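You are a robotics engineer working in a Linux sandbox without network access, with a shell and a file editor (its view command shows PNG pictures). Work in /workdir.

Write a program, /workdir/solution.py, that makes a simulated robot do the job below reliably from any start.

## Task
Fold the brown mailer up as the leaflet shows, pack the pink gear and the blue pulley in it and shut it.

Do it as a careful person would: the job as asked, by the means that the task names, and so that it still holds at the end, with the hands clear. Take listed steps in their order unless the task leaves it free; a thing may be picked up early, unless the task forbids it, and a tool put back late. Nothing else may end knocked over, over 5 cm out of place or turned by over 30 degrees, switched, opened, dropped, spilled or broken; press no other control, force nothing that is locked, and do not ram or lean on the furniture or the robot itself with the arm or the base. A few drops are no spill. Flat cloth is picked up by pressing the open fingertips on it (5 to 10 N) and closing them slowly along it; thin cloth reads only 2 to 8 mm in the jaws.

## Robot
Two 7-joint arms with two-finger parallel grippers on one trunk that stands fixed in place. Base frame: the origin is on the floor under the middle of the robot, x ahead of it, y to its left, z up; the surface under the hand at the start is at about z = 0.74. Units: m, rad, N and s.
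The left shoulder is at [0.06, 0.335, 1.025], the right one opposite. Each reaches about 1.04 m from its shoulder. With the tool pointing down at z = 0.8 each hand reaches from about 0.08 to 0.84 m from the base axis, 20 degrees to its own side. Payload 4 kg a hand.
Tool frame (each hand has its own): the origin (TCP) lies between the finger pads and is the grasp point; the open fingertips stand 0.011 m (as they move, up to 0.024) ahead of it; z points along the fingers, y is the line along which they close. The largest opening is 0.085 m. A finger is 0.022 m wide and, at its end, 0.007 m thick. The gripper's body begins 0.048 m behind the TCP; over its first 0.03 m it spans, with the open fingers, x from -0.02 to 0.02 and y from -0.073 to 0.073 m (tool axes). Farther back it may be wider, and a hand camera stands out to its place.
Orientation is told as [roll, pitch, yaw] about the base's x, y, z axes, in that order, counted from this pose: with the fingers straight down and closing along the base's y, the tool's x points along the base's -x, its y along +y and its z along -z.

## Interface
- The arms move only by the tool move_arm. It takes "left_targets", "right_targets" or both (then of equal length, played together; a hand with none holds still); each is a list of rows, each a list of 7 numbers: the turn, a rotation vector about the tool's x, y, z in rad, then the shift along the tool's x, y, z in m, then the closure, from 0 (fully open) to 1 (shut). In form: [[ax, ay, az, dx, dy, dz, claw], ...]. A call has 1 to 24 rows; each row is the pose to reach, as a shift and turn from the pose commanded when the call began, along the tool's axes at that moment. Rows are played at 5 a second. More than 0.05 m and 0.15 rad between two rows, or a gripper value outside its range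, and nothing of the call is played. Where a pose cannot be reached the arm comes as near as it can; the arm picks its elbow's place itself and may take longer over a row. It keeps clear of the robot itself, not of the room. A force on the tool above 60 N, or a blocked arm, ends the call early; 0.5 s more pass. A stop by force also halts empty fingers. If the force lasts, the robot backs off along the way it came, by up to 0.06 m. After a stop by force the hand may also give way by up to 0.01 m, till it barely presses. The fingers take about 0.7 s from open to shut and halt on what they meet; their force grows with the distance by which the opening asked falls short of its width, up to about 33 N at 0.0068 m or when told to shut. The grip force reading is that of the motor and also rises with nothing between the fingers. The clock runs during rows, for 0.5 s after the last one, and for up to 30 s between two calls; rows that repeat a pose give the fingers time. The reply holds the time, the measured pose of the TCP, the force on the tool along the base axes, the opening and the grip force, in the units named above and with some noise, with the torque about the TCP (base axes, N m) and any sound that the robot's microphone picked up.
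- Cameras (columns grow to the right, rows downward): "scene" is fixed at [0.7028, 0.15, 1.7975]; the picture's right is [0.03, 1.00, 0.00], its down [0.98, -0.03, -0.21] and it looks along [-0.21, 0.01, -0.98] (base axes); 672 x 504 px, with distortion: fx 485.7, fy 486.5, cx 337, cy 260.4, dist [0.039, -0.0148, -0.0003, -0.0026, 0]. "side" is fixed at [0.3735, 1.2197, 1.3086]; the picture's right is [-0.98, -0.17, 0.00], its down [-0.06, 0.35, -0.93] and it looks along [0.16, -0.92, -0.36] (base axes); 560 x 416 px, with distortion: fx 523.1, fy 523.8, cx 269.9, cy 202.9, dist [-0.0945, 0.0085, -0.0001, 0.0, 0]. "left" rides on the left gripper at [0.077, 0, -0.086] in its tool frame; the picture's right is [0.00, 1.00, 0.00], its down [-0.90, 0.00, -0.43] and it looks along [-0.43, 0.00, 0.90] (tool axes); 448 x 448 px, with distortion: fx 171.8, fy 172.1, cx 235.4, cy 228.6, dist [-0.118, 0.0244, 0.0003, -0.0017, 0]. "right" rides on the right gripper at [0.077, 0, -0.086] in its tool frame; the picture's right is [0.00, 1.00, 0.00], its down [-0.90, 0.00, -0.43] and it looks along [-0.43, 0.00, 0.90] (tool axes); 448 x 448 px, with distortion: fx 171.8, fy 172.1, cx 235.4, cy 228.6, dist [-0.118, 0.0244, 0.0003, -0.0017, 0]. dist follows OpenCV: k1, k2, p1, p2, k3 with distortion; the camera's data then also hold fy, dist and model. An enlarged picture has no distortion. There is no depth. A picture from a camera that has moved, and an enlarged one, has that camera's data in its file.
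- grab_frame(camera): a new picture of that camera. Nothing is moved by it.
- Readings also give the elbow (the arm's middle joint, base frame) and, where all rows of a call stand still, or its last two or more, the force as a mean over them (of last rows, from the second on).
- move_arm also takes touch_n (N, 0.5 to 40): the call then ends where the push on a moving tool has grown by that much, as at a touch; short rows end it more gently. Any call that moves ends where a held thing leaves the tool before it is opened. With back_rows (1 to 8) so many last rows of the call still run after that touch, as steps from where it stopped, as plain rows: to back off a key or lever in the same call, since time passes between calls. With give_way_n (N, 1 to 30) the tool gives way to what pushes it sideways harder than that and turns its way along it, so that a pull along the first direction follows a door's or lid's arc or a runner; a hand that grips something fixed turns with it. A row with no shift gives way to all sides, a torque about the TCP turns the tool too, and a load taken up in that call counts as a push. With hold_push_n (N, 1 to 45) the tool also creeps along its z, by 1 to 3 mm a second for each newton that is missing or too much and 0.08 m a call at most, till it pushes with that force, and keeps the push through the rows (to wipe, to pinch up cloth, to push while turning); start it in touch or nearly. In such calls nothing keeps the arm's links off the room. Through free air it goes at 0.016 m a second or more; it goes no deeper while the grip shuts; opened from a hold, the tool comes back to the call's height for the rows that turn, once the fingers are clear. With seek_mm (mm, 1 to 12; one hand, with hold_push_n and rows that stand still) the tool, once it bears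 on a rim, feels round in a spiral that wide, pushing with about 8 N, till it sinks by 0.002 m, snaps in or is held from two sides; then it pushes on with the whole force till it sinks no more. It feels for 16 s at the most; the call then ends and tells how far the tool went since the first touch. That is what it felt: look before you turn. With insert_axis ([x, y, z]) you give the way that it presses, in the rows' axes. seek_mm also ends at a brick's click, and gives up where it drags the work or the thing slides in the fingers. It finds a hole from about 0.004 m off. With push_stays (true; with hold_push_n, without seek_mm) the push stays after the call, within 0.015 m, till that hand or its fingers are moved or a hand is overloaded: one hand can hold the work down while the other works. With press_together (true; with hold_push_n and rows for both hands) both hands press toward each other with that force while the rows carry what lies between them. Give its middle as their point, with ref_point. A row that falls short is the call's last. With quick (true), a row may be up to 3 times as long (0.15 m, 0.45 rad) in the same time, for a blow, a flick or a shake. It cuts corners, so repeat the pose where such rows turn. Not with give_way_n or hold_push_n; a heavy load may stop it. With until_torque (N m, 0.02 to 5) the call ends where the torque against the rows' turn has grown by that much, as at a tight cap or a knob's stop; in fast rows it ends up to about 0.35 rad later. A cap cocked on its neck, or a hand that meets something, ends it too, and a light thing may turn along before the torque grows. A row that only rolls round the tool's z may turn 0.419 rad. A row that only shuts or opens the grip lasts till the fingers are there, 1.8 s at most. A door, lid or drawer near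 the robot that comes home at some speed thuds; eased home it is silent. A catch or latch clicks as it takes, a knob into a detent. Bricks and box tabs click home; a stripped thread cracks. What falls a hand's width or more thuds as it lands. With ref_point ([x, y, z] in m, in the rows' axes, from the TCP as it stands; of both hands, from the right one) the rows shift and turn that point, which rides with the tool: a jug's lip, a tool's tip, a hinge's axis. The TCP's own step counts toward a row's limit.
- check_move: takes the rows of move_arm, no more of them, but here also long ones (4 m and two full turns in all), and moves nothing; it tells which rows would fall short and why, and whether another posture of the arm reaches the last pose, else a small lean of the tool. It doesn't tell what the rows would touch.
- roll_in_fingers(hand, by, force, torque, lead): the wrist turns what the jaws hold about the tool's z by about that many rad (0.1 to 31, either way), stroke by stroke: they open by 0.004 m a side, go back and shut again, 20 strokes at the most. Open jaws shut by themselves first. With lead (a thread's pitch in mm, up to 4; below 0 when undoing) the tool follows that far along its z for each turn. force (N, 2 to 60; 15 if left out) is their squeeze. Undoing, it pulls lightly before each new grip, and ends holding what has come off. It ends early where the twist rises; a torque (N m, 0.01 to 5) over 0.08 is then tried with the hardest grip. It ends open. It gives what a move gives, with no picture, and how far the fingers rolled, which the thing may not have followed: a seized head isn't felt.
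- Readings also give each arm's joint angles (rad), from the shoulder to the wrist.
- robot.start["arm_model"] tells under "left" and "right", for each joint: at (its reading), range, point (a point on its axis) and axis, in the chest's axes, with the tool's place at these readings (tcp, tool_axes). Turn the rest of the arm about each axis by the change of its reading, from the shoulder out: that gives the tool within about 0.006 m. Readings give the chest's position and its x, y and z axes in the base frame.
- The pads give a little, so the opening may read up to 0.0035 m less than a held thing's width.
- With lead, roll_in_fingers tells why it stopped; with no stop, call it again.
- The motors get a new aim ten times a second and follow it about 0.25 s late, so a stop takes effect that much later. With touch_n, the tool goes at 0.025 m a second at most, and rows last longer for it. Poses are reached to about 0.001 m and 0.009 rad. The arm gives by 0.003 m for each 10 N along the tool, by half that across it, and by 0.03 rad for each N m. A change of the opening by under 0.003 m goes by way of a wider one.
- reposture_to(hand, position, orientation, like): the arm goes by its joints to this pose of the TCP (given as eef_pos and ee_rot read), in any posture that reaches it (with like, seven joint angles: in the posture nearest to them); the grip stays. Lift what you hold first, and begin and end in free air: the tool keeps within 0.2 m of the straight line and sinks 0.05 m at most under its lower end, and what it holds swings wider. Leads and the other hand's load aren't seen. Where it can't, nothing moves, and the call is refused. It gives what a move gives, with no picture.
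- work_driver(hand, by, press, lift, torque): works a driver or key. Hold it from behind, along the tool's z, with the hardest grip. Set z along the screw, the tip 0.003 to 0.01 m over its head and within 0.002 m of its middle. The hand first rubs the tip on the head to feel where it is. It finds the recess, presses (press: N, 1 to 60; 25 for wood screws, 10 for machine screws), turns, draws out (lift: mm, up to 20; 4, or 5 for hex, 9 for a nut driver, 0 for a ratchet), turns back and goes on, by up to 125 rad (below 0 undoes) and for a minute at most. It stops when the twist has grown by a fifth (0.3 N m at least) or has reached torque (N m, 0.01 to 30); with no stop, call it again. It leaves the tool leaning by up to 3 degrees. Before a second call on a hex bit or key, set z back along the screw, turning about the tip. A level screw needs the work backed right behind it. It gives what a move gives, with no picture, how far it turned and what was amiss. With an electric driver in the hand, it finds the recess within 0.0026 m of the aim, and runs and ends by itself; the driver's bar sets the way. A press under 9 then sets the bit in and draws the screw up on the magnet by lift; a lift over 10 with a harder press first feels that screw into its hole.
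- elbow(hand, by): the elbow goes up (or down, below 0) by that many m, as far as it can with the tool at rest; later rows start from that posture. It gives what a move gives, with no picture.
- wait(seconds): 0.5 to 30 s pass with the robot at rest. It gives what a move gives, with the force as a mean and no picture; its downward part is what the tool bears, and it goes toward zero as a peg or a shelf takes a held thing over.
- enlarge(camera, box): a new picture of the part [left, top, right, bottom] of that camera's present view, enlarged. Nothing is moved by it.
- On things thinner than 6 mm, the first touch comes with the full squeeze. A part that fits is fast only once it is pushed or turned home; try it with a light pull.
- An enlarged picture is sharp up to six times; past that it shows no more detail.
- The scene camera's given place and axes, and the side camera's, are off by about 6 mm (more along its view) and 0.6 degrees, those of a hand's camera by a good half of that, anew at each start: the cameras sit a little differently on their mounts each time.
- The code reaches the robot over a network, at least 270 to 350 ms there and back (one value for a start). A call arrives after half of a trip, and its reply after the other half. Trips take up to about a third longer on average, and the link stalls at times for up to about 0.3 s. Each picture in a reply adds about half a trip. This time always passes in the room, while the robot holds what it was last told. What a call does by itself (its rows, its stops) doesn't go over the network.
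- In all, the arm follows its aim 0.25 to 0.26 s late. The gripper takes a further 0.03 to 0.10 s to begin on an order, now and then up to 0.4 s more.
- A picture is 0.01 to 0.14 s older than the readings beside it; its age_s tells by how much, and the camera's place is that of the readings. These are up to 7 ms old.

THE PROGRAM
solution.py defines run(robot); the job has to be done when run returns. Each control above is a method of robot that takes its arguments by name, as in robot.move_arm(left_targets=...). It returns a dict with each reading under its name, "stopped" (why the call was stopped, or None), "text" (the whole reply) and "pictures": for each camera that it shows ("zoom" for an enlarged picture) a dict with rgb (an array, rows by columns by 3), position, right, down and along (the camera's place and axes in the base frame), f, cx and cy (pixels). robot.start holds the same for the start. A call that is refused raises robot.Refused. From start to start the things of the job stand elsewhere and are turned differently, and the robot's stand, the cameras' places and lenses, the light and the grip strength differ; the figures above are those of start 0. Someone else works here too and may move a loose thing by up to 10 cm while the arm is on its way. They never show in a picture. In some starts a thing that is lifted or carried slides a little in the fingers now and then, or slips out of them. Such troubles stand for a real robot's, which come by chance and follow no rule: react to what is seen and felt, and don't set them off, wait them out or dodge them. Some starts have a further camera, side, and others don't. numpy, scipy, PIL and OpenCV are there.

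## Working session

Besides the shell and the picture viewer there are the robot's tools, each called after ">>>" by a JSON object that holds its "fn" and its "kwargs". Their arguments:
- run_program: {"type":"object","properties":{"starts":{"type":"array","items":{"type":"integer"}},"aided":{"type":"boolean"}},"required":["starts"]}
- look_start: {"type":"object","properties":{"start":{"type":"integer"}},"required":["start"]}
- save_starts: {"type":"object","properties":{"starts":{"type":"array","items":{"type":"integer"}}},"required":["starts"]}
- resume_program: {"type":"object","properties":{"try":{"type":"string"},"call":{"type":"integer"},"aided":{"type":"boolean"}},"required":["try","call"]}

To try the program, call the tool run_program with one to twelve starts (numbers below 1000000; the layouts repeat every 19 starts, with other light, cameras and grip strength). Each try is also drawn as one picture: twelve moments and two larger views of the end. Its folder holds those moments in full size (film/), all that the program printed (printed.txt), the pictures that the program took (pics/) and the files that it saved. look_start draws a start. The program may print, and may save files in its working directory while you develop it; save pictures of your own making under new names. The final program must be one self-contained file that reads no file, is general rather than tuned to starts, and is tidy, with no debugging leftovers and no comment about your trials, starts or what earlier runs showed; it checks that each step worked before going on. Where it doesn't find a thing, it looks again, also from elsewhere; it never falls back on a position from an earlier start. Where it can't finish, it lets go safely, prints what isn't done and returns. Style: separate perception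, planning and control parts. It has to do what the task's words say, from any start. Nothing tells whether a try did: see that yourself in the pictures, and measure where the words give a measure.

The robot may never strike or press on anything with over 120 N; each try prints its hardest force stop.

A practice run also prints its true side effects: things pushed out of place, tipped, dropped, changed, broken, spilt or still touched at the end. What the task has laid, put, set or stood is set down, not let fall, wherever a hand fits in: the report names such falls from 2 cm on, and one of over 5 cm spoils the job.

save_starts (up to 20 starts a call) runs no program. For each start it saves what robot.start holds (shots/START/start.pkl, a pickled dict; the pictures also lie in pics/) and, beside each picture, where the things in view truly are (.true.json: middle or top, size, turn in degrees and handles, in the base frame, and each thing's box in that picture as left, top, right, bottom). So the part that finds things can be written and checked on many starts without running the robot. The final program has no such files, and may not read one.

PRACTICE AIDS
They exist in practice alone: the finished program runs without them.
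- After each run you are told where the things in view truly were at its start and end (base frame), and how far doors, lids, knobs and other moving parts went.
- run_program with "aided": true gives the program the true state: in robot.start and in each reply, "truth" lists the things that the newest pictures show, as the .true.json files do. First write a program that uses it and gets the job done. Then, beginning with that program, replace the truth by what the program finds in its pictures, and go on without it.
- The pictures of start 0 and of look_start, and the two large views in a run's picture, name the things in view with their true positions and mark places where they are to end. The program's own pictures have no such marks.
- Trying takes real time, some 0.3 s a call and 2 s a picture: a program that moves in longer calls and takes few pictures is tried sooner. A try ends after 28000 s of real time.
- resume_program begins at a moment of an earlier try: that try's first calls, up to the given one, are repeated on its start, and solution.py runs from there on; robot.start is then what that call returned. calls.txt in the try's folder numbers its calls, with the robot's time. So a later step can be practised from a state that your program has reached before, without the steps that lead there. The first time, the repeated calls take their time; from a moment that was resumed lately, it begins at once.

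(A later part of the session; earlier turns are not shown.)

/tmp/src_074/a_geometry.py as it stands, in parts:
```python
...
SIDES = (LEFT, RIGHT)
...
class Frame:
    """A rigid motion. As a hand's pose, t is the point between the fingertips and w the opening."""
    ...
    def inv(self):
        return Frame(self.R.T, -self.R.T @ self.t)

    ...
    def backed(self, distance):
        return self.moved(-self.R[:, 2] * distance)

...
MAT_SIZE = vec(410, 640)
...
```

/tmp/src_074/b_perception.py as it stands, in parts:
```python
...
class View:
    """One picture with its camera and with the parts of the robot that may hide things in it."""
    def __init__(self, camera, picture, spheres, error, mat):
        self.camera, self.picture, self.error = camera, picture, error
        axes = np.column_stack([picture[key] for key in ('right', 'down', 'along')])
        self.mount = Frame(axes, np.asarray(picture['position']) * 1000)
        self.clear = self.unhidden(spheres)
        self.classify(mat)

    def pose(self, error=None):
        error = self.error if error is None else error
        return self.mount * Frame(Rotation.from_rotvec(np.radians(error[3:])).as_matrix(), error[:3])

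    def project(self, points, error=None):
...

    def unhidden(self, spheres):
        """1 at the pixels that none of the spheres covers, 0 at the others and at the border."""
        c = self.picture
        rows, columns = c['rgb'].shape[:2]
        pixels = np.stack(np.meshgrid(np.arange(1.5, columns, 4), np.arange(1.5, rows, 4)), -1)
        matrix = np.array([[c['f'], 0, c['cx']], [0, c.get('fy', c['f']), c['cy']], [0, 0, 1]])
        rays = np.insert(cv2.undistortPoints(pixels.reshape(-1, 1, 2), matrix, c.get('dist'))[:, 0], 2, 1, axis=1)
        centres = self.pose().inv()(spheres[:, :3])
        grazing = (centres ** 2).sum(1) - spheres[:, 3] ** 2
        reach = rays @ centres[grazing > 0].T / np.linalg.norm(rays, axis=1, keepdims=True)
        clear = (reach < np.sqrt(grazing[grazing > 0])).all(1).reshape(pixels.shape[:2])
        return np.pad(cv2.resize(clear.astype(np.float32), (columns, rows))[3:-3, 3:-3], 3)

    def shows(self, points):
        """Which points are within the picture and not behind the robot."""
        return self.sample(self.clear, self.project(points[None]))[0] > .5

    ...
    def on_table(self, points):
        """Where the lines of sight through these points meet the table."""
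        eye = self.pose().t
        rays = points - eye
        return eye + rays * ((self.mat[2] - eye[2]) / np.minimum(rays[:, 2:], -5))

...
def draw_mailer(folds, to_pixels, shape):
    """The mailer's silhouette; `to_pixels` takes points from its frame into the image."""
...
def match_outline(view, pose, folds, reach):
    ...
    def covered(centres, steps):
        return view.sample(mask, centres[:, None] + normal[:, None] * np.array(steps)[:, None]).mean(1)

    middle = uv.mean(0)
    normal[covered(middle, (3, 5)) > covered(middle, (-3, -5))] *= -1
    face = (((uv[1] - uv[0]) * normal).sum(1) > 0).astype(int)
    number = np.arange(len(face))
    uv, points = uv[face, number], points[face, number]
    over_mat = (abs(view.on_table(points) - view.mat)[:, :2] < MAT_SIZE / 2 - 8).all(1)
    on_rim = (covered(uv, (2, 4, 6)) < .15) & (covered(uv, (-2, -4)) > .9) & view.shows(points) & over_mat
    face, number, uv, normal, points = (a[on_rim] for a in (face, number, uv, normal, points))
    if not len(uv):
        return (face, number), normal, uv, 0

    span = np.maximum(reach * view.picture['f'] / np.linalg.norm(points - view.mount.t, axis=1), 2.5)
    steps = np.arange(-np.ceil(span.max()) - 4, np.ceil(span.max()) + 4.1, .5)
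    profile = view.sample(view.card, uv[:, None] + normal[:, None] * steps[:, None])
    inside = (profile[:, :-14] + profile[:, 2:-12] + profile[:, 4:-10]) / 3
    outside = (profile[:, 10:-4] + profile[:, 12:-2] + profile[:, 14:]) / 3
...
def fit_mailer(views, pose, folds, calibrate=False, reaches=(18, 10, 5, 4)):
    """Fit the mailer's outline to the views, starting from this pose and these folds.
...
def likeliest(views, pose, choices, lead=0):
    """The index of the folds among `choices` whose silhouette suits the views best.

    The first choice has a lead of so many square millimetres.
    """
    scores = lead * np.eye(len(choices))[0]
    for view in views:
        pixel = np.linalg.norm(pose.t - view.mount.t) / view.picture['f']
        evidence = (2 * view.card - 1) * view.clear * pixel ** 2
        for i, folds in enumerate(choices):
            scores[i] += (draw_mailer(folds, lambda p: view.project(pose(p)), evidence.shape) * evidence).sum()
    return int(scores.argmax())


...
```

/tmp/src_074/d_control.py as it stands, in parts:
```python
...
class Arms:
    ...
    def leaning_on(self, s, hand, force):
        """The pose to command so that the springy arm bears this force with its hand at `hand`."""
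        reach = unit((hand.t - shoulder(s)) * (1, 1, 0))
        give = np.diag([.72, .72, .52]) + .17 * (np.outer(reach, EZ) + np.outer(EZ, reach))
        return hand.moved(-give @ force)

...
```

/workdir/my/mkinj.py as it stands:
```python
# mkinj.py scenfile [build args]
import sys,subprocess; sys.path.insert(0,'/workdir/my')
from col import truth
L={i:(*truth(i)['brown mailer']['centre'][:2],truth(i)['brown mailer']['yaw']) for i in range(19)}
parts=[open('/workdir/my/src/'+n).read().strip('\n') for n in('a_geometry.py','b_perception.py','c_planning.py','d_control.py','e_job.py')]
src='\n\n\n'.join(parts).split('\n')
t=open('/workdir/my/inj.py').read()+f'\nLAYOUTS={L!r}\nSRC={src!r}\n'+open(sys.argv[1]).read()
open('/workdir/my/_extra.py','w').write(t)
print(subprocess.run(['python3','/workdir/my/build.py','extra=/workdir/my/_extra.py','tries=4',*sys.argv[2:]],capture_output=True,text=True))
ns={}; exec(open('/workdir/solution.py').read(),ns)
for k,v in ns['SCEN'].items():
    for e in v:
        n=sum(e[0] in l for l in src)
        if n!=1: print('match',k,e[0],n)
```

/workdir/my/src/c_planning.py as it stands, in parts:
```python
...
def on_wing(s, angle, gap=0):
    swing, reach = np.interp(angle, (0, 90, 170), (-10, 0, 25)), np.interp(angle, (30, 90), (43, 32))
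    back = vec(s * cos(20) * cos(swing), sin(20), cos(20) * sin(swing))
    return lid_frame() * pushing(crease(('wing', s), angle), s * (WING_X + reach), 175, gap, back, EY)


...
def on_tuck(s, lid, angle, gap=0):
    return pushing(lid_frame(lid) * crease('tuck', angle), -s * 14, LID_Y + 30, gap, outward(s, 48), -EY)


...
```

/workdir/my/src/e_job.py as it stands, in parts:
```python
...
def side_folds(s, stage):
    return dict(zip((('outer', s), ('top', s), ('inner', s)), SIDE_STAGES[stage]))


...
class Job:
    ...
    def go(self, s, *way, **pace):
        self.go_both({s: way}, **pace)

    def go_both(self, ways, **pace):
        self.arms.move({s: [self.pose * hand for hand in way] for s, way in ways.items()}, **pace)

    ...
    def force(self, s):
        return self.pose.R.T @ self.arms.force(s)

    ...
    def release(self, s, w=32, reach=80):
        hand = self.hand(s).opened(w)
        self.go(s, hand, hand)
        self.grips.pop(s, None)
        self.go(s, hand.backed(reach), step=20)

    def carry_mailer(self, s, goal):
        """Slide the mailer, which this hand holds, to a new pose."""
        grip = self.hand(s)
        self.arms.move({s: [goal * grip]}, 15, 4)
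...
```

```bash
cd /workdir/my; python3 - <<'E'
def sub(path, old, new, n=1):
    t=open(path).read(); assert t.count(old)==n, (t.count(old), old); open(path,'w').write(t.replace(old,new))
B='src/b_perception.py'; J='src/e_job.py'
t=open(B).read()
a=t.index('    def unhidden(self, spheres):'); b=t.index('    def shows(self, points):')
t=t[:a]+'''    def sight_lines(self):
        """Unit vectors along the lines of sight of every fourth pixel, in the camera's frame."""
        c = self.picture
        rows, columns = c['rgb'].shape[:2]
        pixels = np.stack(np.meshgrid(np.arange(1.5, columns, 4), np.arange(1.5, rows, 4)), -1)
        matrix = np.array([[c['f'], 0, c['cx']], [0, c.get('fy', c['f']), c['cy']], [0, 0, 1]])
        rays = np.insert(cv2.undistortPoints(pixels.reshape(-1, 1, 2), matrix, c.get('dist'))[:, 0], 2, 1, axis=1)
        return rays / np.linalg.norm(rays, axis=1, keepdims=True)

    def per_pixel(self, flags):
        """An image from one flag for each of the lines of sight."""
        rows, columns = self.picture['rgb'].shape[:2]
        return cv2.resize(flags.reshape(len(np.arange(1.5, rows, 4)), -1).astype(np.float32), (columns, rows))

    def unhidden(self, spheres):
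        """1 at the pixels that none of the spheres covers, 0 at the others and at the border."""
        centres = self.pose().inv()(spheres[:, :3])
        grazing = (centres ** 2).sum(1) - spheres[:, 3] ** 2
        clear = (self.rays @ centres[grazing > 0].T < np.sqrt(grazing[grazing > 0])).all(1)
        return np.pad(self.per_pixel(clear)[3:-3, 3:-3], 3)

    def over_mat(self, points):
        """Which points have the mat behind them, and not the wooden table, which is as brown as the card."""
        return (abs(self.on_table(points) - self.mat)[:, :2] < MAT_SIZE / 2 - 8).all(1)

    def card_evidence(self):
        """+1 at the pixels that surely show card, -1 at those that surely don't."""
        ceiling = self.per_pixel(self.over_mat(self.pose()(self.rays * 1000)))
        return np.minimum(2 * self.card - 1, ceiling) * self.clear

'''+t[b:]
open(B,'w').write(t)
sub(B,'''        self.clear = self.unhidden(spheres)
''','''        self.rays = self.sight_lines()
        self.clear = self.unhidden(spheres)
''')
sub(B,'''    over_mat = (abs(view.on_table(points) - view.mat)[:, :2] < MAT_SIZE / 2 - 8).all(1)
    on_rim = (covered(uv, (2, 4, 6)) < .15) & (covered(uv, (-2, -4)) > .9) & view.shows(points) & over_mat
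''','''    on_rim = (covered(uv, (2, 4, 6)) < .15) & (covered(uv, (-2, -4)) > .9) & view.shows(points) & view.over_mat(points)
''')
sub(B,"evidence = (2 * view.card - 1) * view.clear * pixel ** 2","evidence = view.card_evidence() * pixel ** 2")
sub(J,'''        self.grips.pop(s, None)
        self.go(s, hand.backed(reach), step=20)
''','''        self.grips.pop(s, None)
        if np.linalg.norm(self.force(s)) > 4:            # a finger that leans on the mailer would drag it
            hand = self.pose.inv() * self.arms.leaning_on(s, self.arms.aim[s], -self.arms.force(s))
            self.go(s, hand)
        self.go(s, hand.backed(reach), step=20)
''')
E
ls /workdir/runs/069_start1000 | head -50; ls /workdir/runs/070_start38003 | grep -c fit; cat dry.py | head -40
```

```text
calls.txt
film
film.png
fit006.pkl
fit009.pkl
fit047.pkl
fit054.pkl
fit058.pkl
fit067.pkl
fit071.pkl
fit079.pkl
fit087.pkl
fit090.pkl
fit110.pkl
fit115.pkl
fit127.pkl
fit143.pkl
fit149.pkl
fit163.pkl
fit176.pkl
fit185.pkl
fit193.pkl
fit206.pkl
fit210.pkl
fit222.pkl
fit236.pkl
fit249.pkl
fit258.pkl
fit272.pkl
fit278.pkl
fit291.pkl
fit299.pkl
fit303.pkl
fit316.pkl
fit324.pkl
fit328.pkl
fit355.pkl
fit367.pkl
fit374.pkl
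log.txt
pics
printed.txt
solution.py
state0.pkl
state1.pkl
state2.pkl
state3.pkl
state4.pkl
state5.pkl
state6.pkl
39
import sys,pickle,subprocess; sys.path.insert(0,'/workdir/my')
src='\n'.join(open('/workdir/my/src/'+n).read() for n in('a_geometry.py','b_perception.py','c_planning.py','d_control.py','e_job.py')); exec(src)
from col import truth
import traceback
class Fake:
    class Refused(Exception): pass
    def __init__(s,i):
        s.start=pickle.load(open(f'/workdir/shots/{i}/start.pkl','rb')); s.r=dict(s.start); s.t=0; s.worst={}
    def move_arm(s,**k):
        for n,rows in k.items():
            h=n[:-8]; R=Rotation.from_euler('xyz',s.r[h+'_ee_rot']).as_matrix()@FINGERS_DOWN; p=np.array(s.r[h+'_eef_pos']); last=np.zeros(7)
            for r in np.array(rows):
                assert np.linalg.norm(r[3:6]-last[3:6])<.05,('step',r,last); assert (Rotation.from_rotvec(r[:3])*Rotation.from_rotvec(last[:3]).inv()).magnitude()<.15; last=r
            s.r[h+'_eef_pos']=p+R@r[3:6]; s.r[h+'_ee_rot']=Rotation.from_matrix(R@Rotation.from_rotvec(r[:3]).as_matrix()@FINGERS_DOWN).as_euler('xyz'); s.r[h+'_opening']=(1-r[6])*.085
        s.t+=len(rows)/5+.85; s.r.update(stopped=None,text=''); return dict(s.r)
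    def reposture_to(s,hand,position,orientation,like):
        s.r[hand+'_eef_pos']=np.array(position); s.r[hand+'_ee_rot']=np.array(orientation); s.r.update(stopped=None,text=''); return dict(s.r)
    def wait(s,seconds): s.t+=seconds+.35; return dict(s.r)
def require(*a): pass
for i in map(int,sys.argv[1:]):
    T=truth(i); F=Fake(i); job=Job(F); m=T['brown mailer']; job.pose=lying(*np.array(m['centre'][:2])*1000,740,m['yaw'])
    job.eyes.take_bearings([View(c,F.start['pictures'][c],np.vstack([robot_spheres(job.arms.measured(s),job.arms.elbow(s),s) for s in SIDES]),np.zeros(6),job.eyes.mat) for c in('scene','left','right')])
    job.places={n:vec(*np.array(T[n]['centre'][:2])*1000,740) for n in PARTS}
    def views(*a): F.t+=1.5; return []
    job.eyes.views=views; job.locate=lambda *a:0; job.seek=lambda n:job.places[n]; job.calibrate=lambda *a:True; job.check_part=lambda s:None; job.feel_mat=lambda s:0
    job.arms.bear=lambda hands,f: job.arms.move({s:[h] for s,h in hands.items()})
    job.force=lambda s: vec(0,-12.01,0) if traceback.extract_stack()[-2].name=='pry' and 0 else vec(0,-sys._getframe(1).f_locals.get('force',0),0)
    def which(ch,lead=0):
        k=0 if any(isinstance(n,tuple) and (n[0]=='outer' and n not in job.folds or n[0]!='outer') or n=='lid' for n in ch[0]) else len(ch)-1; job.folds.update(ch[k]); return k
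    job.which=which
    play=job.arms.play; near={}
    def spy(rows):
        n=len(next(iter(rows.values())))
        for j in range(n):
            H={s:rows[s][j] if s in rows else job.arms.aim[s] for s in SIDES}; A,B=[robot_spheres(H[s],H[s]((0,0,-400)),s)[:20] for s in SIDES]
            d=(np.linalg.norm(A[:,None,:3]-B[:,:3],axis=2)-A[:,None,3]-B[:,3]).min()
            w=[f'{f.name}:{f.lineno}' for f in traceback.extract_stack() if f.name in Job.__dict__ and f.name[:2]!='go'][-1]
            for s in rows:
                L=np.linalg.norm(arm_span(s,H[s]))
                if L<250.5: near['S'+w]=min(near.get('S'+w,999),round(L))
```

```bash
cd /workdir; cat > my/margins.py <<'E'
import sys,glob,pickle,collections
src='\n'.join(open('/workdir/my/src/'+n).read() for n in('a_geometry.py','b_perception.py','c_planning.py','d_control.py','e_job.py')); exec(src)
def load(f):
    d=pickle.load(open(f,'rb')); vs=[]
    for cam,p,sp,err,mat in d['views']:
        p=dict(p); p['rgb']=cv2.imdecode(p['rgb'],1); vs.append(View(cam,p,sp,err,mat))
    return d,vs
def scores(vs,pose,choices,new):
    sc=np.zeros(len(choices))
    for v in vs:
        px=np.linalg.norm(pose.t-v.mount.t)/v.picture['f']
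        ev=(v.card_evidence() if new else (2*v.card-1)*v.clear)*px**2
        for i,f in enumerate(choices): sc[i]+=(draw_mailer(f,lambda p:v.project(pose(p)),ev.shape)*ev).sum()
    return sc
def one(f):
    d=pickle.load(open(f,'rb')); w=d['where']; F=d['folds']; out=[]
    if 'side_stag' in w:
        s=[k for k in SIDES if ('outer',k) in F]; s=s[0] if len(s)==1 else [k[1] for k in F if isinstance(k,tuple) and k[0]=='outer'][-1]
        ch=[side_folds(s,i) for i in range(5)]; kind='side'+('C' if F['inner',s]>80 else 'F'); good=[4 if F['inner',s]>80 else 0]
    elif w.startswith('fold_side') and '>' not in w and any(isinstance(k,tuple) and k[0]=='back ear' for k in F):
        s=[k[1] for k in F if isinstance(k,tuple) and k[0]=='back ear'][-1]
        if F['outer',s]>5: return []
        ch=[{('front ear',s):a,('back ear',s):b} for a in(80,0) for b in(80,0)]; kind='ears'; good=[0]
    elif 'lead_tuck' in w and 'gauge' in w:
        s=[k for k in SIDES if F['wing',k]<120][0]; ch=[{('wing',s):a} for a in(87,55,30,0)]; kind='wing'; good=[0]
    elif 'lid_angle' in w:
        ch=[{'lid':90,'tuck':90},*[{'lid':l,'tuck':t} for l in(0,20,40,55,70) for t in(0,70)]]; kind='lid'; good=[0]
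    elif 'lift_fron' in w and 'gauge' in w:
        ch=[{'front':a} for a in(0,20,35,50,65,80)]; kind='front'; good=[3,4,5]
    else: return []
    d,vs=load(f); pose=fit_mailer(vs,Frame(*d['pose']),F)[0] if kind=='lid' else Frame(*d['pose']); r=[]
    for new in(0,1):
        sc=scores(vs,pose,[{**F,**c} for c in ch],new); r.append(max(sc[good])-max(np.delete(sc,good)))
    return [(kind,r,f.split('runs/')[1])]
if __name__=='__main__':
    from multiprocessing import Pool
    fs=sorted(sum([glob.glob(f'/workdir/runs/{r}_*/fit*.pkl') for r in sys.argv[1:]],[]))
    R=collections.defaultdict(list)
    for o in Pool(8).map(one,fs):
        for k,r,f in o: R[k].append((r,f))
    for k,v in R.items():
        a=np.array([r for r,_ in v]); print(k,len(v),'old',np.sort(a[:,0])[:5].round(),np.median(a[:,0]).round(),'new',np.sort(a[:,1])[:5].round(),np.median(a[:,1]).round(),v[a[:,1].argmin()][1])
E
nproc; time OMP_NUM_THREADS=1 python3 my/margins.py 069 070
```

```text
2
front 19 old [ 7475.  7699.  9427. 10113. 11448.] 13142.0 new [ 8171.  8628.  8693.  9461. 10966.] 12430.0 069_start1007/fit046.pkl
sideF 38 old [18085. 18190. 18271. 18949. 19248.] 21308.0 new [18085. 18187. 18802. 19473. 19612.] 21409.0 070_start114007/fit197.pkl
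ears 38 old [ 916.  928. 1004. 1033. 1035.] 1181.0 new [ 916.  928. 1004. 1033. 1035.] 1181.0 070_start190011/fit233.pkl
sideC 38 old [4328. 4682. 4799. 4801. 4956.] 5337.0 new [4595. 4765. 4799. 4808. 4967.] 5421.0 069_start1005/fit230.pkl
wing 19 old [ 967. 1722. 1875. 1919. 1983.] 2103.0 new [ 497. 1309. 1379. 1549. 1579.] 1734.0 070_start171010/fit358.pkl
lid 19 old [ -11. 7012. 7052. 7125. 7133.] 7337.0 new [7283. 7301. 7354. 7367. 7481.] 7625.0 069_start1007/fit310.pkl
real	0m38.569s
user	1m13.475s
sys	0m0.783s
```

```bash
cd /workdir; cat > my/scen3.py <<'E'
WING='self.go(s, *past_the_wing'
SCEN = {
 4: [('self.go_both({-s: [on_tuck(-s, a, 120)',1,setback)],
 8: [('self.go(-s, *[on_tuck(-s, lid, a) for a',1,setback)],
 9: [('self.go(s, on_wing(s, 140)',1,setback), ('self.go(-s, on_tuck(-s, lid, 0, 20).backed(70))',1,setback)],
 13: [('self.go(s, *[on_wing(s, a) for a in range(0, 136',2,setback)],
}
E
python3 my/mkinj.py my/scen3.py save=1
```

```text
CompletedProcess(args=['python3', '/workdir/my/build.py', 'extra=/workdir/my/_extra.py', 'tries=4', 'save=1'], returncode=0, stdout='', stderr='')
```

>>> {"fn": "run_program", "kwargs": {"starts": [4,8,9,13], "aided": true}}

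```text
start 4: the program ran to its end; ended at 822 s after 431 calls; force stops 0; side effects: none; picture: runs/076_start4/film.png
truly, at the start (base frame, m): brown mailer middle [0.432, 0.0, 0.741], turned -79.0 degrees; pink gear middle [0.36, 0.316, 0.748], turned 160.0 degrees; brown mailer inside top [0.436, 0.001, 0.743], turned -79.0 degrees; blue pulley middle [0.333, -0.246, 0.748], turned 138.0 degrees; brown mailer right wall top middle [0.461, -0.15, 0.741], turned to -0.0 degrees (shut 90.0, open 0.0); brown mailer right outer wall middle [0.454, -0.117, 0.741], turned to -0.0 degrees (shut 90.0, open 0.0); brown mailer right inner wall middle [0.467, -0.182, 0.741], turned to -0.0 degrees (shut 90.0, open 0.0); brown mailer right front ear middle [0.373, -0.121, 0.741], turned to -0.0 degrees (shut 90.0, open 0.0); brown mailer right back ear middle [0.531, -0.09, 0.741], turned to 0.0 degrees (shut 90.0, open 0.0); brown mailer left inner wall middle [0.396, 0.183, 0.741], turned to -0.0 degrees (shut 90.0, open 0.0); brown mailer left wall top middle [0.403, 0.15, 0.741], turned to -0.0 degrees (shut 90.0, open 0.0); brown mailer left back ear middle [0.49, 0.121, 0.741], turned to 0.0 degrees (shut 90.0, open 0.0); brown mailer front wall middle [0.351, -0.015, 0.741], turned to 0.0 degrees (shut 90.0, open 0.0); brown mailer left outer wall middle [0.409, 0.117, 0.741], turned to -0.0 degrees (shut 90.0, open 0.0); brown mailer left lid wing middle [0.572, 0.128, 0.741], turned to 0.0 degrees (shut 90.0, open 0.0); heat sink middle [0.48, 0.435, 0.746], turned -93.0 degrees
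truly, at the end (base frame, m): brown mailer middle [0.47, 0.056, 0.741], turned -92.0 degrees; pink gear middle [0.497, 0.104, 0.751], turned 127.0 degrees; brown mailer inside top [0.474, 0.056, 0.743], turned -92.0 degrees; blue pulley middle [0.495, 0.013, 0.751], turned -128.0 degrees; humidity meter middle [0.38, -0.34, 0.748], turned -90.0 degrees; heat sink middle [0.42, 0.435, 0.746], turned -85.0 degrees; desiccant pod middle [0.37, -0.43, 0.768], turned -90.0 degrees; cooling fan middle [0.345, 0.465, 0.75], turned -100.0 degrees; heat sink middle [0.48, 0.435, 0.746], turned -93.0 degrees; refill coil middle [0.53, -0.355, 0.761], turned -90.0 degrees; heat sink middle [0.42, 0.495, 0.746], turned -98.0 degrees; heat sink middle [0.48, 0.495, 0.746], turned -76.0 degrees; brown mailer left wall top middle [0.473, 0.141, 0.803], turned to 85.7 degrees (shut 90.0, open 0.0); brown mailer left front ear middle [0.44, 0.142, 0.773], turned to 89.4 degrees (shut 90.0, open 0.0); wireless module middle [0.545, 0.495, 0.746], turned -83.0 degrees; filament clip middle [0.38, -0.495, 0.746], turned -80.0 degrees
truly, parts that move: brown mailer right wall top turns from 90 (shut) to 0 (open) degrees: -0 at the start, -0.2 to 97.1 on the way, 85.5 at the end; brown mailer right outer wall turns from 90 (shut) to 0 (open) degrees: -0 at the start, -3.3 to 90.4 on the way, 89.6 at the end; brown mailer right inner wall turns from 90 (shut) to 0 (open) degrees: -0 at the start, -0.4 to 107.3 on the way, 93.8 at the end; brown mailer right front ear turns from 90 (shut) to 0 (open) degrees: -0 at the start, -32.5 to 145.3 on the way, 89.4 at the end; brown mailer right back ear turns from 90 (shut) to 0 (open) degrees: 0 at the start, -0.9 to 152.5 on the way, 89.5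 at the end; brown mailer left inner wall turns from 90 (shut) to 0 (open) degrees: -0 at the start, -0 to 109 on the way, 93.6 at the end; brown mailer left wall top turns from 90 (shut) to 0 (open) degrees: -0 at the start, -0.1 to 97.6 on the way, 85.7 at the end; brown mailer left back ear turns from 90 (shut) to 0 (open) degrees: 0 at the start, 0 to 151.3 on the way, 89.5 at the end
Setback while trying to shut the lid: INJECTED.
Setback while trying to shut the lid: the lid does not stay shut.
finished

start 8: the program ran to its end; ended at 744 s after 399 calls; force stops 0; side effects: none; picture: runs/076_start8/film.png
truly, at the start (base frame, m): brown mailer middle [0.351, -0.033, 0.741], turned -54.0 degrees; pink gear middle [0.445, 0.259, 0.748], turned 57.0 degrees; brown mailer inside top [0.354, -0.03, 0.743], turned -54.0 degrees; blue pulley middle [0.495, -0.288, 0.748], turned 24.0 degrees; brown mailer left lid wing middle [0.424, 0.143, 0.741], turned to 0.0 degrees (shut 90.0, open 0.0); brown mailer tuck flap middle [0.544, 0.108, 0.741], turned to -0.0 degrees (shut 90.0, open 0.0); refill coil middle [0.48, -0.405, 0.761], turned -90.0 degrees; brown mailer lid middle [0.482, 0.063, 0.741], turned to -0.0 degrees (shut 90.0, open 0.0); brown mailer right inner wall middle [0.46, -0.183, 0.741], turned to -0.0 degrees (shut 90.0, open 0.0); brown mailer left back ear middle [0.353, 0.102, 0.741], turned to 0.0 degrees (shut 90.0, open 0.0); brown mailer right wall top middle [0.441, -0.156, 0.741], turned to -0.0 degrees (shut 90.0, open 0.0); heat sink middle [0.43, 0.385, 0.746], turned -93.0 degrees; humidity meter middle [0.33, -0.39, 0.748], turned -90.0 degrees; brown mailer back wall middle [0.417, 0.016, 0.741],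 turned to -0.0 degrees (shut 90.0, open 0.0); brown mailer right outer wall middle [0.421, -0.129, 0.741], turned to -0.0 degrees (shut 90.0, open 0.0); heat sink middle [0.37, 0.385, 0.746], turned -85.0 degrees
truly, at the end (base frame, m): brown mailer middle [0.463, 0.048, 0.741], turned -91.0 degrees; pink gear middle [0.479, 0.088, 0.751], turned 30.0 degrees; brown mailer inside top [0.467, 0.048, 0.743], turned -91.0 degrees; blue pulley middle [0.475, 0.016, 0.751], turned 116.0 degrees; heat sink middle [0.37, 0.385, 0.746], turned -85.0 degrees; heat sink middle [0.43, 0.385, 0.746], turned -93.0 degrees; refill coil middle [0.48, -0.405, 0.761], turned -90.0 degrees; humidity meter middle [0.33, -0.39, 0.748], turned -90.0 degrees; cooling fan middle [0.295, 0.415, 0.75], turned -100.0 degrees; brown mailer left wall top middle [0.464, 0.133, 0.803], turned to 89.9 degrees (shut 90.0, open 0.0); wireless module middle [0.495, 0.445, 0.746], turned -83.0 degrees; desiccant pod middle [0.32, -0.48, 0.768], turned -90.0 degrees; brown mailer left front ear middle [0.431, 0.133, 0.773], turned to 89.4 degrees (shut 90.0, open 0.0); brown mailer left outer wall middle [0.464, 0.136, 0.772], turned to 89.5 degrees (shut 90.0, open 0.0); brown mailer left inner wall middle [0.464, 0.129, 0.773], turned to 89.4 degrees (shut 90.0, open 0.0); brown mailer left lid wing middle [0.465, 0.122, 0.778], turned to 97.0 degrees (shut 90.0, open 0.0)
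truly, parts that move: brown mailer left lid wing turns from 90 (shut) to 0 (open) degrees: 0 at the start, -0.6 to 172 on the way, 97 at the end; brown mailer tuck flap turns from 90 (shut) to 0 (open) degrees: -0 at the start, -0 to 112 on the way, 88 at the end; brown mailer lid turns from 90 (shut) to 0 (open) degrees: -0 at the start, -0.1 to 91.4 on the way, 91.4 at the end; brown mailer right inner wall turns from 90 (shut) to 0 (open) degrees: -0 at the start, -0.5 to 109.3 on the way, 92.5 at the end; brown mailer left back ear turns from 90 (shut) to 0 (open) degrees: 0 at the start, 0 to 151.3 on the way, 89.5 at the end; brown mailer right wall top turns from 90 (shut) to 0 (open) degrees: -0 at the start, -0.2 to 97.9 on the way, 86.8 at the end; brown mailer back wall turns from 90 (shut) to 0 (open) degrees: -0 at the start, -0.2 to 130.1 on the way, 91.3 at the end; brown mailer right outer wall turns from 90 (shut) to 0 (open) degrees: -0 at the start, -3 to 90.4 on the way, 89.5 at the end
Setback while trying to shut the lid: INJECTED.
finished

start 9: the program ran to its end; ended at 779 s after 409 calls; force stops 0; side effects: none; picture: runs/076_start9/film.png
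truly, at the start (base frame, m): brown mailer middle [0.477, 0.092, 0.741], turned -165.0 degrees; pink gear middle [0.355, 0.247, 0.748], turned 118.0 degrees; brown mailer inside top [0.478, 0.088, 0.743], turned -165.0 degrees; blue pulley middle [0.609, -0.22, 0.748], turned 105.0 degrees; heat sink middle [0.48, 0.335, 0.746], turned -93.0 degrees; wireless module middle [0.545, 0.395, 0.746], turned -83.0 degrees; heat sink middle [0.48, 0.395, 0.746], turned -76.0 degrees; brown mailer tuck flap middle [0.54, -0.139, 0.741], turned to -0.0 degrees (shut 90.0, open 0.0); brown mailer left front ear middle [0.559, 0.198, 0.741], turned to -0.0 degrees (shut 90.0, open 0.0); heat sink middle [0.42, 0.335, 0.746], turned -85.0 degrees; brown mailer lid middle [0.519, -0.065, 0.741], turned to -0.0 degrees (shut 90.0, open 0.0); heat sink middle [0.42, 0.395, 0.746], turned -98.0 degrees; brown mailer right lid wing middle [0.424, -0.091, 0.741], turned to 0.0 degrees (shut 90.0, open 0.0); brown mailer front wall middle [0.455, 0.171, 0.741], turned to 0.0 degrees (shut 90.0, open 0.0); brown mailer left lid wing middle [0.615, -0.039, 0.741], turned to 0.0 degrees (shut 90.0, open 0.0); brown mailer left outer wall middle [0.592, 0.123, 0.741], turned to -0.0 degrees (shut 90.0, open 0.0)
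truly, at the end (base frame, m): brown mailer middle [0.462, -0.052, 0.741], turned -89.0 degrees; pink gear middle [0.477, -0.012, 0.751], turned 90.0 degrees; brown mailer inside top [0.466, -0.052, 0.743], turned -89.0 degrees; blue pulley middle [0.472, -0.084, 0.751], turned 141.0 degrees; heat sink middle [0.42, 0.335, 0.746], turned -85.0 degrees; cooling fan middle [0.345, 0.365, 0.75], turned -100.0 degrees; heat sink middle [0.48, 0.335, 0.746], turned -93.0 degrees; humidity meter middle [0.38, -0.44, 0.748], turned -90.0 degrees; heat sink middle [0.42, 0.395, 0.746], turned -98.0 degrees; heat sink middle [0.48, 0.395, 0.746], turned -76.0 degrees; refill coil middle [0.53, -0.455, 0.761], turned -90.0 degrees; desiccant pod middle [0.37, -0.53, 0.768], turned -90.0 degrees; brown mailer right wall top middle [0.464, -0.137, 0.803], turned to 84.9 degrees (shut 90.0, open 0.0); wireless module middle [0.545, 0.395, 0.746], turned -83.0 degrees; brown mailer right front ear middle [0.431, -0.138, 0.773], turned to 89.4 degrees (shut 90.0, open 0.0); brown mailer right outer wall middle [0.464, -0.141, 0.772], turned to 89.5 degrees (shut 90.0, open 0.0)
truly, parts that move: brown mailer tuck flap turns from 90 (shut) to 0 (open) degrees: -0 at the start, -0.1 to 108.7 on the way, 88 at the end; brown mailer left front ear turns from 90 (shut) to 0 (open) degrees: -0 at the start, -33.5 to 145.9 on the way, 89.4 at the end; brown mailer lid turns from 90 (shut) to 0 (open) degrees: -0 at the start, -0.1 to 91.4 on the way, 91.4 at the end; brown mailer right lid wing turns from 90 (shut) to 0 (open) degrees: 0 at the start, -0.7 to 172 on the way, 97.6 at the end; brown mailer front wall turns from 90 (shut) to 0 (open) degrees: 0 at the start, 0 to 150 on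 the way, 82.7 at the end; brown mailer left lid wing turns from 90 (shut) to 0 (open) degrees: 0 at the start, 0 to 172 on the way, 103.2 at the end; brown mailer left outer wall turns from 90 (shut) to 0 (open) degrees: -0 at the start, -2.5 to 90.4 on the way, 89.6 at the end; brown mailer back wall turns from 90 (shut) to 0 (open) degrees: -0 at the start, -0.1 to 129.3 on the way, 91.3 at the end
Setback while trying to shut the lid: INJECTED.
Setback while trying to shut the lid: INJECTED.
finished

start 13: the program ran to its end; ended at 757 s after 409 calls; force stops 0; side effects: ctl sink1 tipped; ctl sink1 was pushed out of place; picture: runs/076_start13/film.png
truly, at the start (base frame, m): brown mailer middle [0.437, -0.031, 0.741], turned -76.0 degrees; pink gear middle [0.351, 0.246, 0.748], turned 98.0 degrees; brown mailer inside top [0.441, -0.03, 0.743], turned -76.0 degrees; blue pulley middle [0.681, -0.244, 0.748], turned -113.0 degrees; brown mailer right inner wall middle [0.482, -0.212, 0.741], turned to -0.0 degrees (shut 90.0, open 0.0); brown mailer right wall top middle [0.474, -0.18, 0.741], turned to -0.0 degrees (shut 90.0, open 0.0); brown mailer right outer wall middle [0.466, -0.147, 0.741], turned to -0.0 degrees (shut 90.0, open 0.0); brown mailer left back ear middle [0.489, 0.092, 0.741], turned to 0.0 degrees (shut 90.0, open 0.0); brown mailer left lid wing middle [0.57, 0.104, 0.741], turned to 0.0 degrees (shut 90.0, open 0.0); brown mailer right front ear middle [0.385, -0.155, 0.741], turned to -0.0 degrees (shut 90.0, open 0.0); brown mailer left inner wall middle [0.392, 0.149, 0.741], turned to -0.0 degrees (shut 90.0, open 0.0); brown mailer left wall top middle [0.4, 0.117, 0.741], turned to -0.0 degrees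 (shut 90.0, open 0.0); brown mailer left outer wall middle [0.408, 0.084, 0.741], turned to -0.0 degrees (shut 90.0, open 0.0); brown mailer right back ear middle [0.541, -0.116, 0.741], turned to 0.0 degrees (shut 90.0, open 0.0); refill coil middle [0.53, -0.455, 0.761], turned -90.0 degrees; humidity meter middle [0.38, -0.44, 0.748], turned -90.0 degrees
truly, at the end (base frame, m): brown mailer middle [0.416, 0.236, 0.741], turned -86.0 degrees; pink gear middle [0.442, 0.231, 0.751], turned 137.0 degrees; brown mailer inside top [0.42, 0.236, 0.743], turned -86.0 degrees; blue pulley middle [0.446, 0.182, 0.751], turned -77.0 degrees; brown mailer tuck flap middle [0.373, 0.233, 0.876], turned to 48.0 degrees (shut 90.0, open 0.0); brown mailer left lid wing middle [0.412, 0.308, 0.825], turned to 103.2 degrees (shut 90.0, open 0.0); brown mailer lid middle [0.433, 0.237, 0.839], turned to 41.5 degrees (shut 90.0, open 0.0); brown mailer left wall top middle [0.41, 0.321, 0.803], turned to 84.2 degrees (shut 90.0, open 0.0); brown mailer left inner wall middle [0.411, 0.317, 0.774], turned to 95.1 degrees (shut 90.0, open 0.0); brown mailer left outer wall middle [0.41, 0.324, 0.772], turned to 89.6 degrees (shut 90.0, open 0.0); brown mailer left front ear middle [0.379, 0.319, 0.772], turned to 89.4 degrees (shut 90.0, open 0.0); brown mailer right lid wing middle [0.422, 0.16, 0.824], turned to 92.7 degrees (shut 90.0, open 0.0); brown mailer left back ear middle [0.439, 0.323, 0.77], turned to 89.5 degrees (shut 90.0, open 0.0); brown mailer front wall middle [0.363, 0.232, 0.772], turned to 85.8 degrees (shut 90.0, open 0.0); brown mailer back wall middle [0.467, 0.24, 0.772], turned to 90.8 degrees (shut 90.0, open 0.0); brown mailer right wall top middle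 [0.422, 0.151, 0.803], turned to 86.0 degrees (shut 90.0, open 0.0)
truly, parts that move: brown mailer right inner wall turns from 90 (shut) to 0 (open) degrees: -0 at the start, -0 to 99.7 on the way, 93.3 at the end; brown mailer right wall top turns from 90 (shut) to 0 (open) degrees: -0 at the start, -0 to 97.1 on the way, 86 at the end; brown mailer right outer wall turns from 90 (shut) to 0 (open) degrees: -0 at the start, -2.8 to 90.3 on the way, 89.5 at the end; brown mailer left back ear turns from 90 (shut) to 0 (open) degrees: 0 at the start, 0 to 149.9 on the way, 89.5 at the end; brown mailer left lid wing turns from 90 (shut) to 0 (open) degrees: 0 at the start, 0 to 172 on the way, 103.2 at the end; brown mailer right front ear turns from 90 (shut) to 0 (open) degrees: -0 at the start, -33 to 145 on the way, 89.4 at the end; brown mailer left inner wall turns from 90 (shut) to 0 (open) degrees: -0 at the start, -1.1 to 108.7 on the way, 95.1 at the end; brown mailer left wall top turns from 90 (shut) to 0 (open) degrees: -0 at the start, -0.5 to 97.9 on the way, 84.2 at the end
Setback while trying to shut the lid: INJECTED.
Setback while trying to shut the lid: the lid does not stay shut.
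Setback while trying to shut the lid: the fingers missed the wing.
Setback while trying to shut the lid: the fingers missed the wing.
FAILED shut the lid
```

```bash
cd /workdir/my; sed -n '/^== 8/,$p' /workdir/runs/076_start13/log.txt | sed -n '/INJECT/,$p' | grep -v 'out of reach' | grep -v -E 'reposture|stand_by' | cut -c1-170 | head -75
```

```text
!! INJECT self.go(s, *[on_wing(s, a) for a in range(0, 136 setback
!! SETBACK INJECTED
308 let_go:94>release:76 l[-48 54 136]w70.1 m[-21 9 2] llw=108 l=0 rlw=94 gear[-40 23 11] pull[30 16 11]
309 let_go:94>release:81 l[-158 53 159]w70.1 m[-26 11 1] llw=100 rlw=87 gear[-41 23 11] pull[28 16 11]
312 withdraw:662>let_go:96 r[113 9 135] m[-31 11 1] rlw=67
315 shut_lid:619>lid_angle:606 l[-199 -28 153] r[200 -26 150] m[-31 11 1]
318 FIT shut_lid:619>lid_angle:607 ag0.91 err[-0.5 -1.7 0.4] lwing=93 |
318 FIT shut_lid:619>lid_angle:607 ag0.91 err[-0.3 -1.7 0.4] lwing=97 |
321 FIT wing_angl:612>gauge:133 ag0.90 err[-0.3 -1.7 0.4] lwing=92 |
324 FIT wing_angl:612>gauge:133 ag0.99 err[-0.3 -1.6 0.4] lwing=95 rwing=69 |
325 fold_wing:567>clamp_win:555 l[-149 55 148]w42.9 r[150 54 149]w42.3
326 fold_wing:567>clamp_win:556 l[-91 55 135]w42.9 r[91 54 137]w42.3 rlw=71
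327 fold_wing:567>clamp_win:558 l[-51 54 136]F[-5 0 -1]w9.4 r[50 53 135]F[5 0 0]w9.7 m[-19 -1 -1] llw=172 l=3 rlw=146 gear[-41 21 12] pull[29 15 12]
328 fold_wing:567>clamp_win:559 l[-50 53 136]F[-5 0 0]w9.4 r[50 54 135]F[5 1 1]w4.3 m[-18 -2 -1] rlw=172
329 fold_wing:568>release:76 r[48 53 135]w36.2 m[-15 -1 0] rlw=128 gear[-42 22 12] pull[28 14 12]
330 fold_wing:568>release:81 r[146 52 156]w36.2 m[-15 -1 0] rlw=93
331 shut_lid:625>lead_tuck:585 r[281 34 240] m[-15 -1 0]
332 lead_tuck:586>carry_mai:86 l[2 41 136]w9.4 m[34 -14 -1] gear[-42 21 12] pull[29 14 12]
333 shut_lid:625>lead_tuck:587 r[39 85 241] m[-17 -1 0]
336 FIT wing_angl:612>gauge:133 ag0.96 err[-0.3 -0.7 0] back=88 rwing=88 |
336 FIT wing_angl:612>gauge:133 ag0.96 err[-0.3 -0.7 0] rwing=88 |
337 shut_lid:625>lead_tuck:590 r[-10 84 191]
338 shut_lid:625>lead_tuck:591 r[-20 19 163]F[1 1 16] m[0 -3 0] tilt2 l=6 tf=99 pull[29 13 13]
340 shut_lid:625>lead_tuck:594 l[-32 -14 101]F[1 2 16]w9.4j56=0.3,-0.02 r[-12 -53 73]F[-2 -5 4] m[-1 9 4] tilt5 l=61 tf=107 gear[-42 19 18]t5 pull[29 11 18]t5
341 shut_lid:625>lead_tuck:598 lF[0 1 16] r[-5 0 118] m[0 8 3] tilt6 bw=88 tf=60
342 shut_lid:625>lead_tuck:599 lF[0 1 16] r[-3 -4 107]F[4 2 12] m[0 7 3] tilt6
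343 lead_tuck:600>release:76 l[-32 -15 100]F[-1 3 19]w11.2j56=0.3,0.00 rF[2 3 10] m[0 6 3] tilt4 pull[29 12 16]t4
344 lead_tuck:600>release:80 l[-31 -14 102]F[-5 -2 3]w13.6j56=0.3,0.01 rF[3 4 11] m[0 5 3] tilt3 gear[-41 20 16]t3
345 lead_tuck:600>release:81 l[-69 -19 105]F[1 0 -3]w14.5j56=0.5,0.11 m[-12 -7 -5] bw=90 llw=169 l=59 gear[-47 25 12] pull[27 14 11]
346 shut_lid:625>lead_tuck:601 l[-200 -25 151] m[-37 -38 -12] llw=104 l=35 tf=54 gear[-49 23 11] pull[28 18 11]
349 FIT shut_lid:625>lead_tuck:602 ag0.34 err[-7.2 -9.5 -8.3] back=92 lid=47 tuck=96 |
349 FIT shut_lid:625>lead_tuck:602 ag0.71 err[-0.1 -1.0 0.2] back=93 tuck=102 |
351 shut_lid:628 r[-6 -26 69]F[3 4 15]j56=0.4,0.09 m[-20 -46 -7] l=83 tf=52 gear[-51 26 11] pull[28 23 11]
353 shut_lid:631 r[-6 -25 129] m[-18 -54 -8] l=49 gear[-52 25 11] pull[27 24 11]
354 shut_lid:633>lid_angle:606 l[-201 -25 150] r[199 -25 153] m[-18 -54 -8]
357 FIT shut_lid:633>lid_angle:607 ag0.18 err[-0.3 -45.9 -2.7] front=87 back=95 |
357 FIT shut_lid:633>lid_angle:607 ag0.90 err[0.9 -0.4 -0.1] front=87 back=91 lid=57 |
357 FIT shut_lid:633>lid_angle:607 ag0.99 err[0.9 -0.3 -0.1] lid=49 lwing=83 tuck=54 |
!! SETBACK the lid does not stay shut
358 withdraw:662>let_go:96 l[-212 1 201]
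361 withdraw:662>let_go:96 r[242 61 202]
364 shut_lid:619>lid_angle:606 l[-199 -24 149] r[195 -10 152]
367 FIT shut_lid:619>lid_angle:607 ag0.98 err[0.8 -0.9 0.1] front=85 back=92 lid=48 lwing=81 tuck=55 |
370 FIT wing_angl:612>gauge:133 ag0.98 err[0.8 -0.9 0.1] lwing=82 tuck=52 |
373 FIT wing_angl:612>gauge:133 ag0.99 err[0.8 -0.9 0.1] lwing=81 |
375 fold_wing:567>clamp_win:555 l[-150 -19 115]w43.0 r[172 77 112]w43.0j56=0.5,-0.10
376 fold_wing:567>clamp_win:556 l[-92 -10 105]w43.0 r[69 70 106]w43.0j56=0.4,-0.55
377 fold_wing:567>clamp_win:558 l[-50 -2 111]F[-3 -1 -1]w9.1 r[18 52 109]F[4 1 0]w8.5j56=0.4,-0.79 m[-18 2 0] llw=172 l=44 gear[-53 25 13] pull[27 24 13]
378 fold_wing:567>clamp_win:559 l[-48 -2 111]w9.1 r[17 51 109]j56=0.4,-0.80 m[-16 2 0]
!! SETBACK the fingers missed the wing
379 let_go:94>release:76 l[-48 -2 111]w32.4 m[-16 1 -1] llw=157 pull[26 24 11]
380 let_go:94>release:81 l[-156 -18 125]w32.4 m[-22 3 -2] llw=104 l=41 gear[-53 25 11] pull[27 24 11]
383 let_go:94>release:76 r[17 52 109]w32.1j56=0.4,-0.80 m[-23 2 -2] l=47
384 let_go:94>release:81 r[124 89 124]w32.1j56=0.5,-0.32 m[-23 2 -2]
387 shut_lid:619>lid_angle:606 l[-197 -24 150] r[192 -13 150] m[-23 2 -2]
390 FIT shut_lid:619>lid_angle:607 ag0.97 err[0.4 -1.4 0.6] front=84 lid=46 lwing=84 rwing=89 tuck=57 |
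390 FIT shut_lid:619>lid_angle:607 ag0.97 err[0.3 -1.3 0.7] front=85 lid=46 lwing=81 rwing=88 tuck=57 |
393 FIT wing_angl:612>gauge:133 ag0.97 err[0.2 -1.3 0.7] lwing=81 tuck=52 |
396 FIT wing_angl:612>gauge:133 ag0.97 err[0.2 -1.3 0.6] lwing=80 tuck=51 |
398 fold_wing:567>clamp_win:555 l[-151 -19 118]w42.4 r[144 101 118]w42.3j56=0.6,-0.40
399 fold_wing:567>clamp_win:556 l[-91 -10 109]w42.4 r[47 68 107]w42.3j56=0.5,-0.83
400 fold_wing:567>clamp_win:558 l[-49 0 112]F[-3 -2 0]w10.1 r[11 45 113]F[3 2 0]w9.0j56=0.4,-1.00 m[-25 4 -4] llw=172 l=45 gear[-56 24 12] pull[25 25 14]
401 fold_wing:567>clamp_win:559 l[-47 1 113]w10.1 r[10 43 113]j56=0.4,-1.00 m[-23 4 -3] tilt2
!! SETBACK the fingers missed the wing
402 let_go:94>release:76 l[-48 0 113]w32.2 m[-26 4 -4] llw=156 l=42 pull[27 25 11]
403 let_go:94>release:81 l[-156 -18 127]w32.2 m[-121 -5 -1] llw=106 l=39 gear[-54 24 11] pull[25 24 11]
406 let_go:94>release:76 r[9 43 113]w32.0j56=0.4,-1.00 m[-183 -60 27]
407 let_go:94>release:81 r[98 102 129]w32.0j56=0.5,-0.55 m[-183 -60 27]
== FAILED shut the lid
```

```bash
cd /workdir/my; sed -n '/^== 8/,$p' /workdir/runs/076_start4/log.txt | sed -n '/INJECT/,$p' | grep -E 'lead_tuck|SETB|shut_lid:6[0-9]+ ' | cut -c1-170 | head -30
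```

```text
!! SETBACK INJECTED
353 shut_lid:625>lead_tuck:585 l[-280 35 241] rF[0 1 5] m[7 12 -1]
354 lead_tuck:586>carry_mai:86 r[-38 38 130]F[3 1 7]w8.1 m[-78 23 7] tilt2 gear[-47 18 12] pull[30 16 12]
355 shut_lid:625>lead_tuck:587 l[-33 22 239] rF[2 0 5] m[6 8 -2]
359 shut_lid:625>lead_tuck:590 l[20 22 191] rF[0 1 6]
360 shut_lid:625>lead_tuck:591 l[19 -24 134]F[-2 -3 9] tilt6 l=37 tf=105 gear[-47 19 15]t6 pull[30 17 15]t6
362 shut_lid:625>lead_tuck:594 l[12 -51 71]F[2 -4 2] r[43 -19 89]F[-2 6 9]w8.1j56=0.4,-0.02 m[2 7 -3] l=67 rbe=90 gear[-48 19 13] pull[31 17 12]
363 shut_lid:625>lead_tuck:598 l[7 -1 118] rF[-1 2 7] m[2 5 -2] tf=100 gear[-47 19 12]
364 shut_lid:625>lead_tuck:599 l[6 -9 99] rF[0 3 8] m[2 5 -2]
365 lead_tuck:600>release:76 r[44 -22 89]F[3 0 8]w14.4j56=0.4,0.00 m[1 4 -2] l=64 rlw=160 pull[31 16 11]
366 lead_tuck:600>release:80 r[44 -21 90]w14.7j56=0.4,-0.00 m[1 4 -2]
367 lead_tuck:600>release:81 r[84 -29 94]w14.7j56=0.6,0.10 m[30 -8 2] l=61 rlw=154 gear[-50 20 11] pull[30 17 11]
368 shut_lid:625>lead_tuck:601 r[201 -25 150] m[41 -21 5] l=52 rlw=103 tf=63 gear[-49 23 11] pull[38 25 11]
371 FIT shut_lid:625>lead_tuck:602 ag0.81 err[0.5 -1.6 -0.8] front=79 lid=52 rwing=89 lwing=85 |
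372 shut_lid:628 l[6 -26 68]F[-2 7 14] m[19 -32 3] l=85 tf=30 gear[-49 26 11] pull[41 25 11]
374 shut_lid:631 l[7 -25 129] m[18 -39 3] l=51 tf=46 gear[-49 25 11] pull[42 25 11]
!! SETBACK the lid does not stay shut
401 shut_lid:625>lead_tuck:585 l[-280 36 240] rF[1 1 6] m[0 9 -1]
402 lead_tuck:586>carry_mai:86 r[-13 44 113]F[1 0 4]w7.0j56=0.2,0.05 m[-60 55 -8] tilt6 l=54 gear[-50 26 14]t6 pull[42 27 14]t6
403 shut_lid:625>lead_tuck:587 l[-32 -18 218] tilt6
407 shut_lid:625>lead_tuck:590 l[19 -19 172] m[1 -3 0] tilt6
408 shut_lid:625>lead_tuck:591 l[19 -42 105]F[2 -4 2] rF[-2 3 2] tilt8 l=56 tf=107
410 shut_lid:625>lead_tuck:594 l[13 -50 71]F[1 -5 3] r[50 -17 90]F[-2 3 1]w7.0j56=0.4,0.00 m[2 5 -1] tilt3 l=70 gear[-50 26 13]t3 pull[42 26 13]t3
411 shut_lid:625>lead_tuck:598 l[6 0 118] m[2 6 -1] l=66 tf=100
412 shut_lid:625>lead_tuck:599 l[7 -8 100] m[2 6 -1]
413 lead_tuck:600>release:76 r[50 -19 90]w14.2j56=0.4,0.02 m[1 7 -1] rlw=157
414 lead_tuck:600>release:81 r[91 -26 94]w13.8j56=0.4,0.12 m[7 4 0] rlw=104 gear[-50 25 11] pull[42 27 11]
415 shut_lid:625>lead_tuck:601 r[200 -24 150] m[7 4 0]
418 FIT shut_lid:625>lead_tuck:602 ag1.00 err[1.0 -1.1 -0.4] front=83 back=91 lid=65 rwing=89 |
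419 shut_lid:628 l[7 -24 71]F[-1 7 18] m[1 -7 0] l=84 tf=93 gear[-50 26 12] pull[43 27 12]
```

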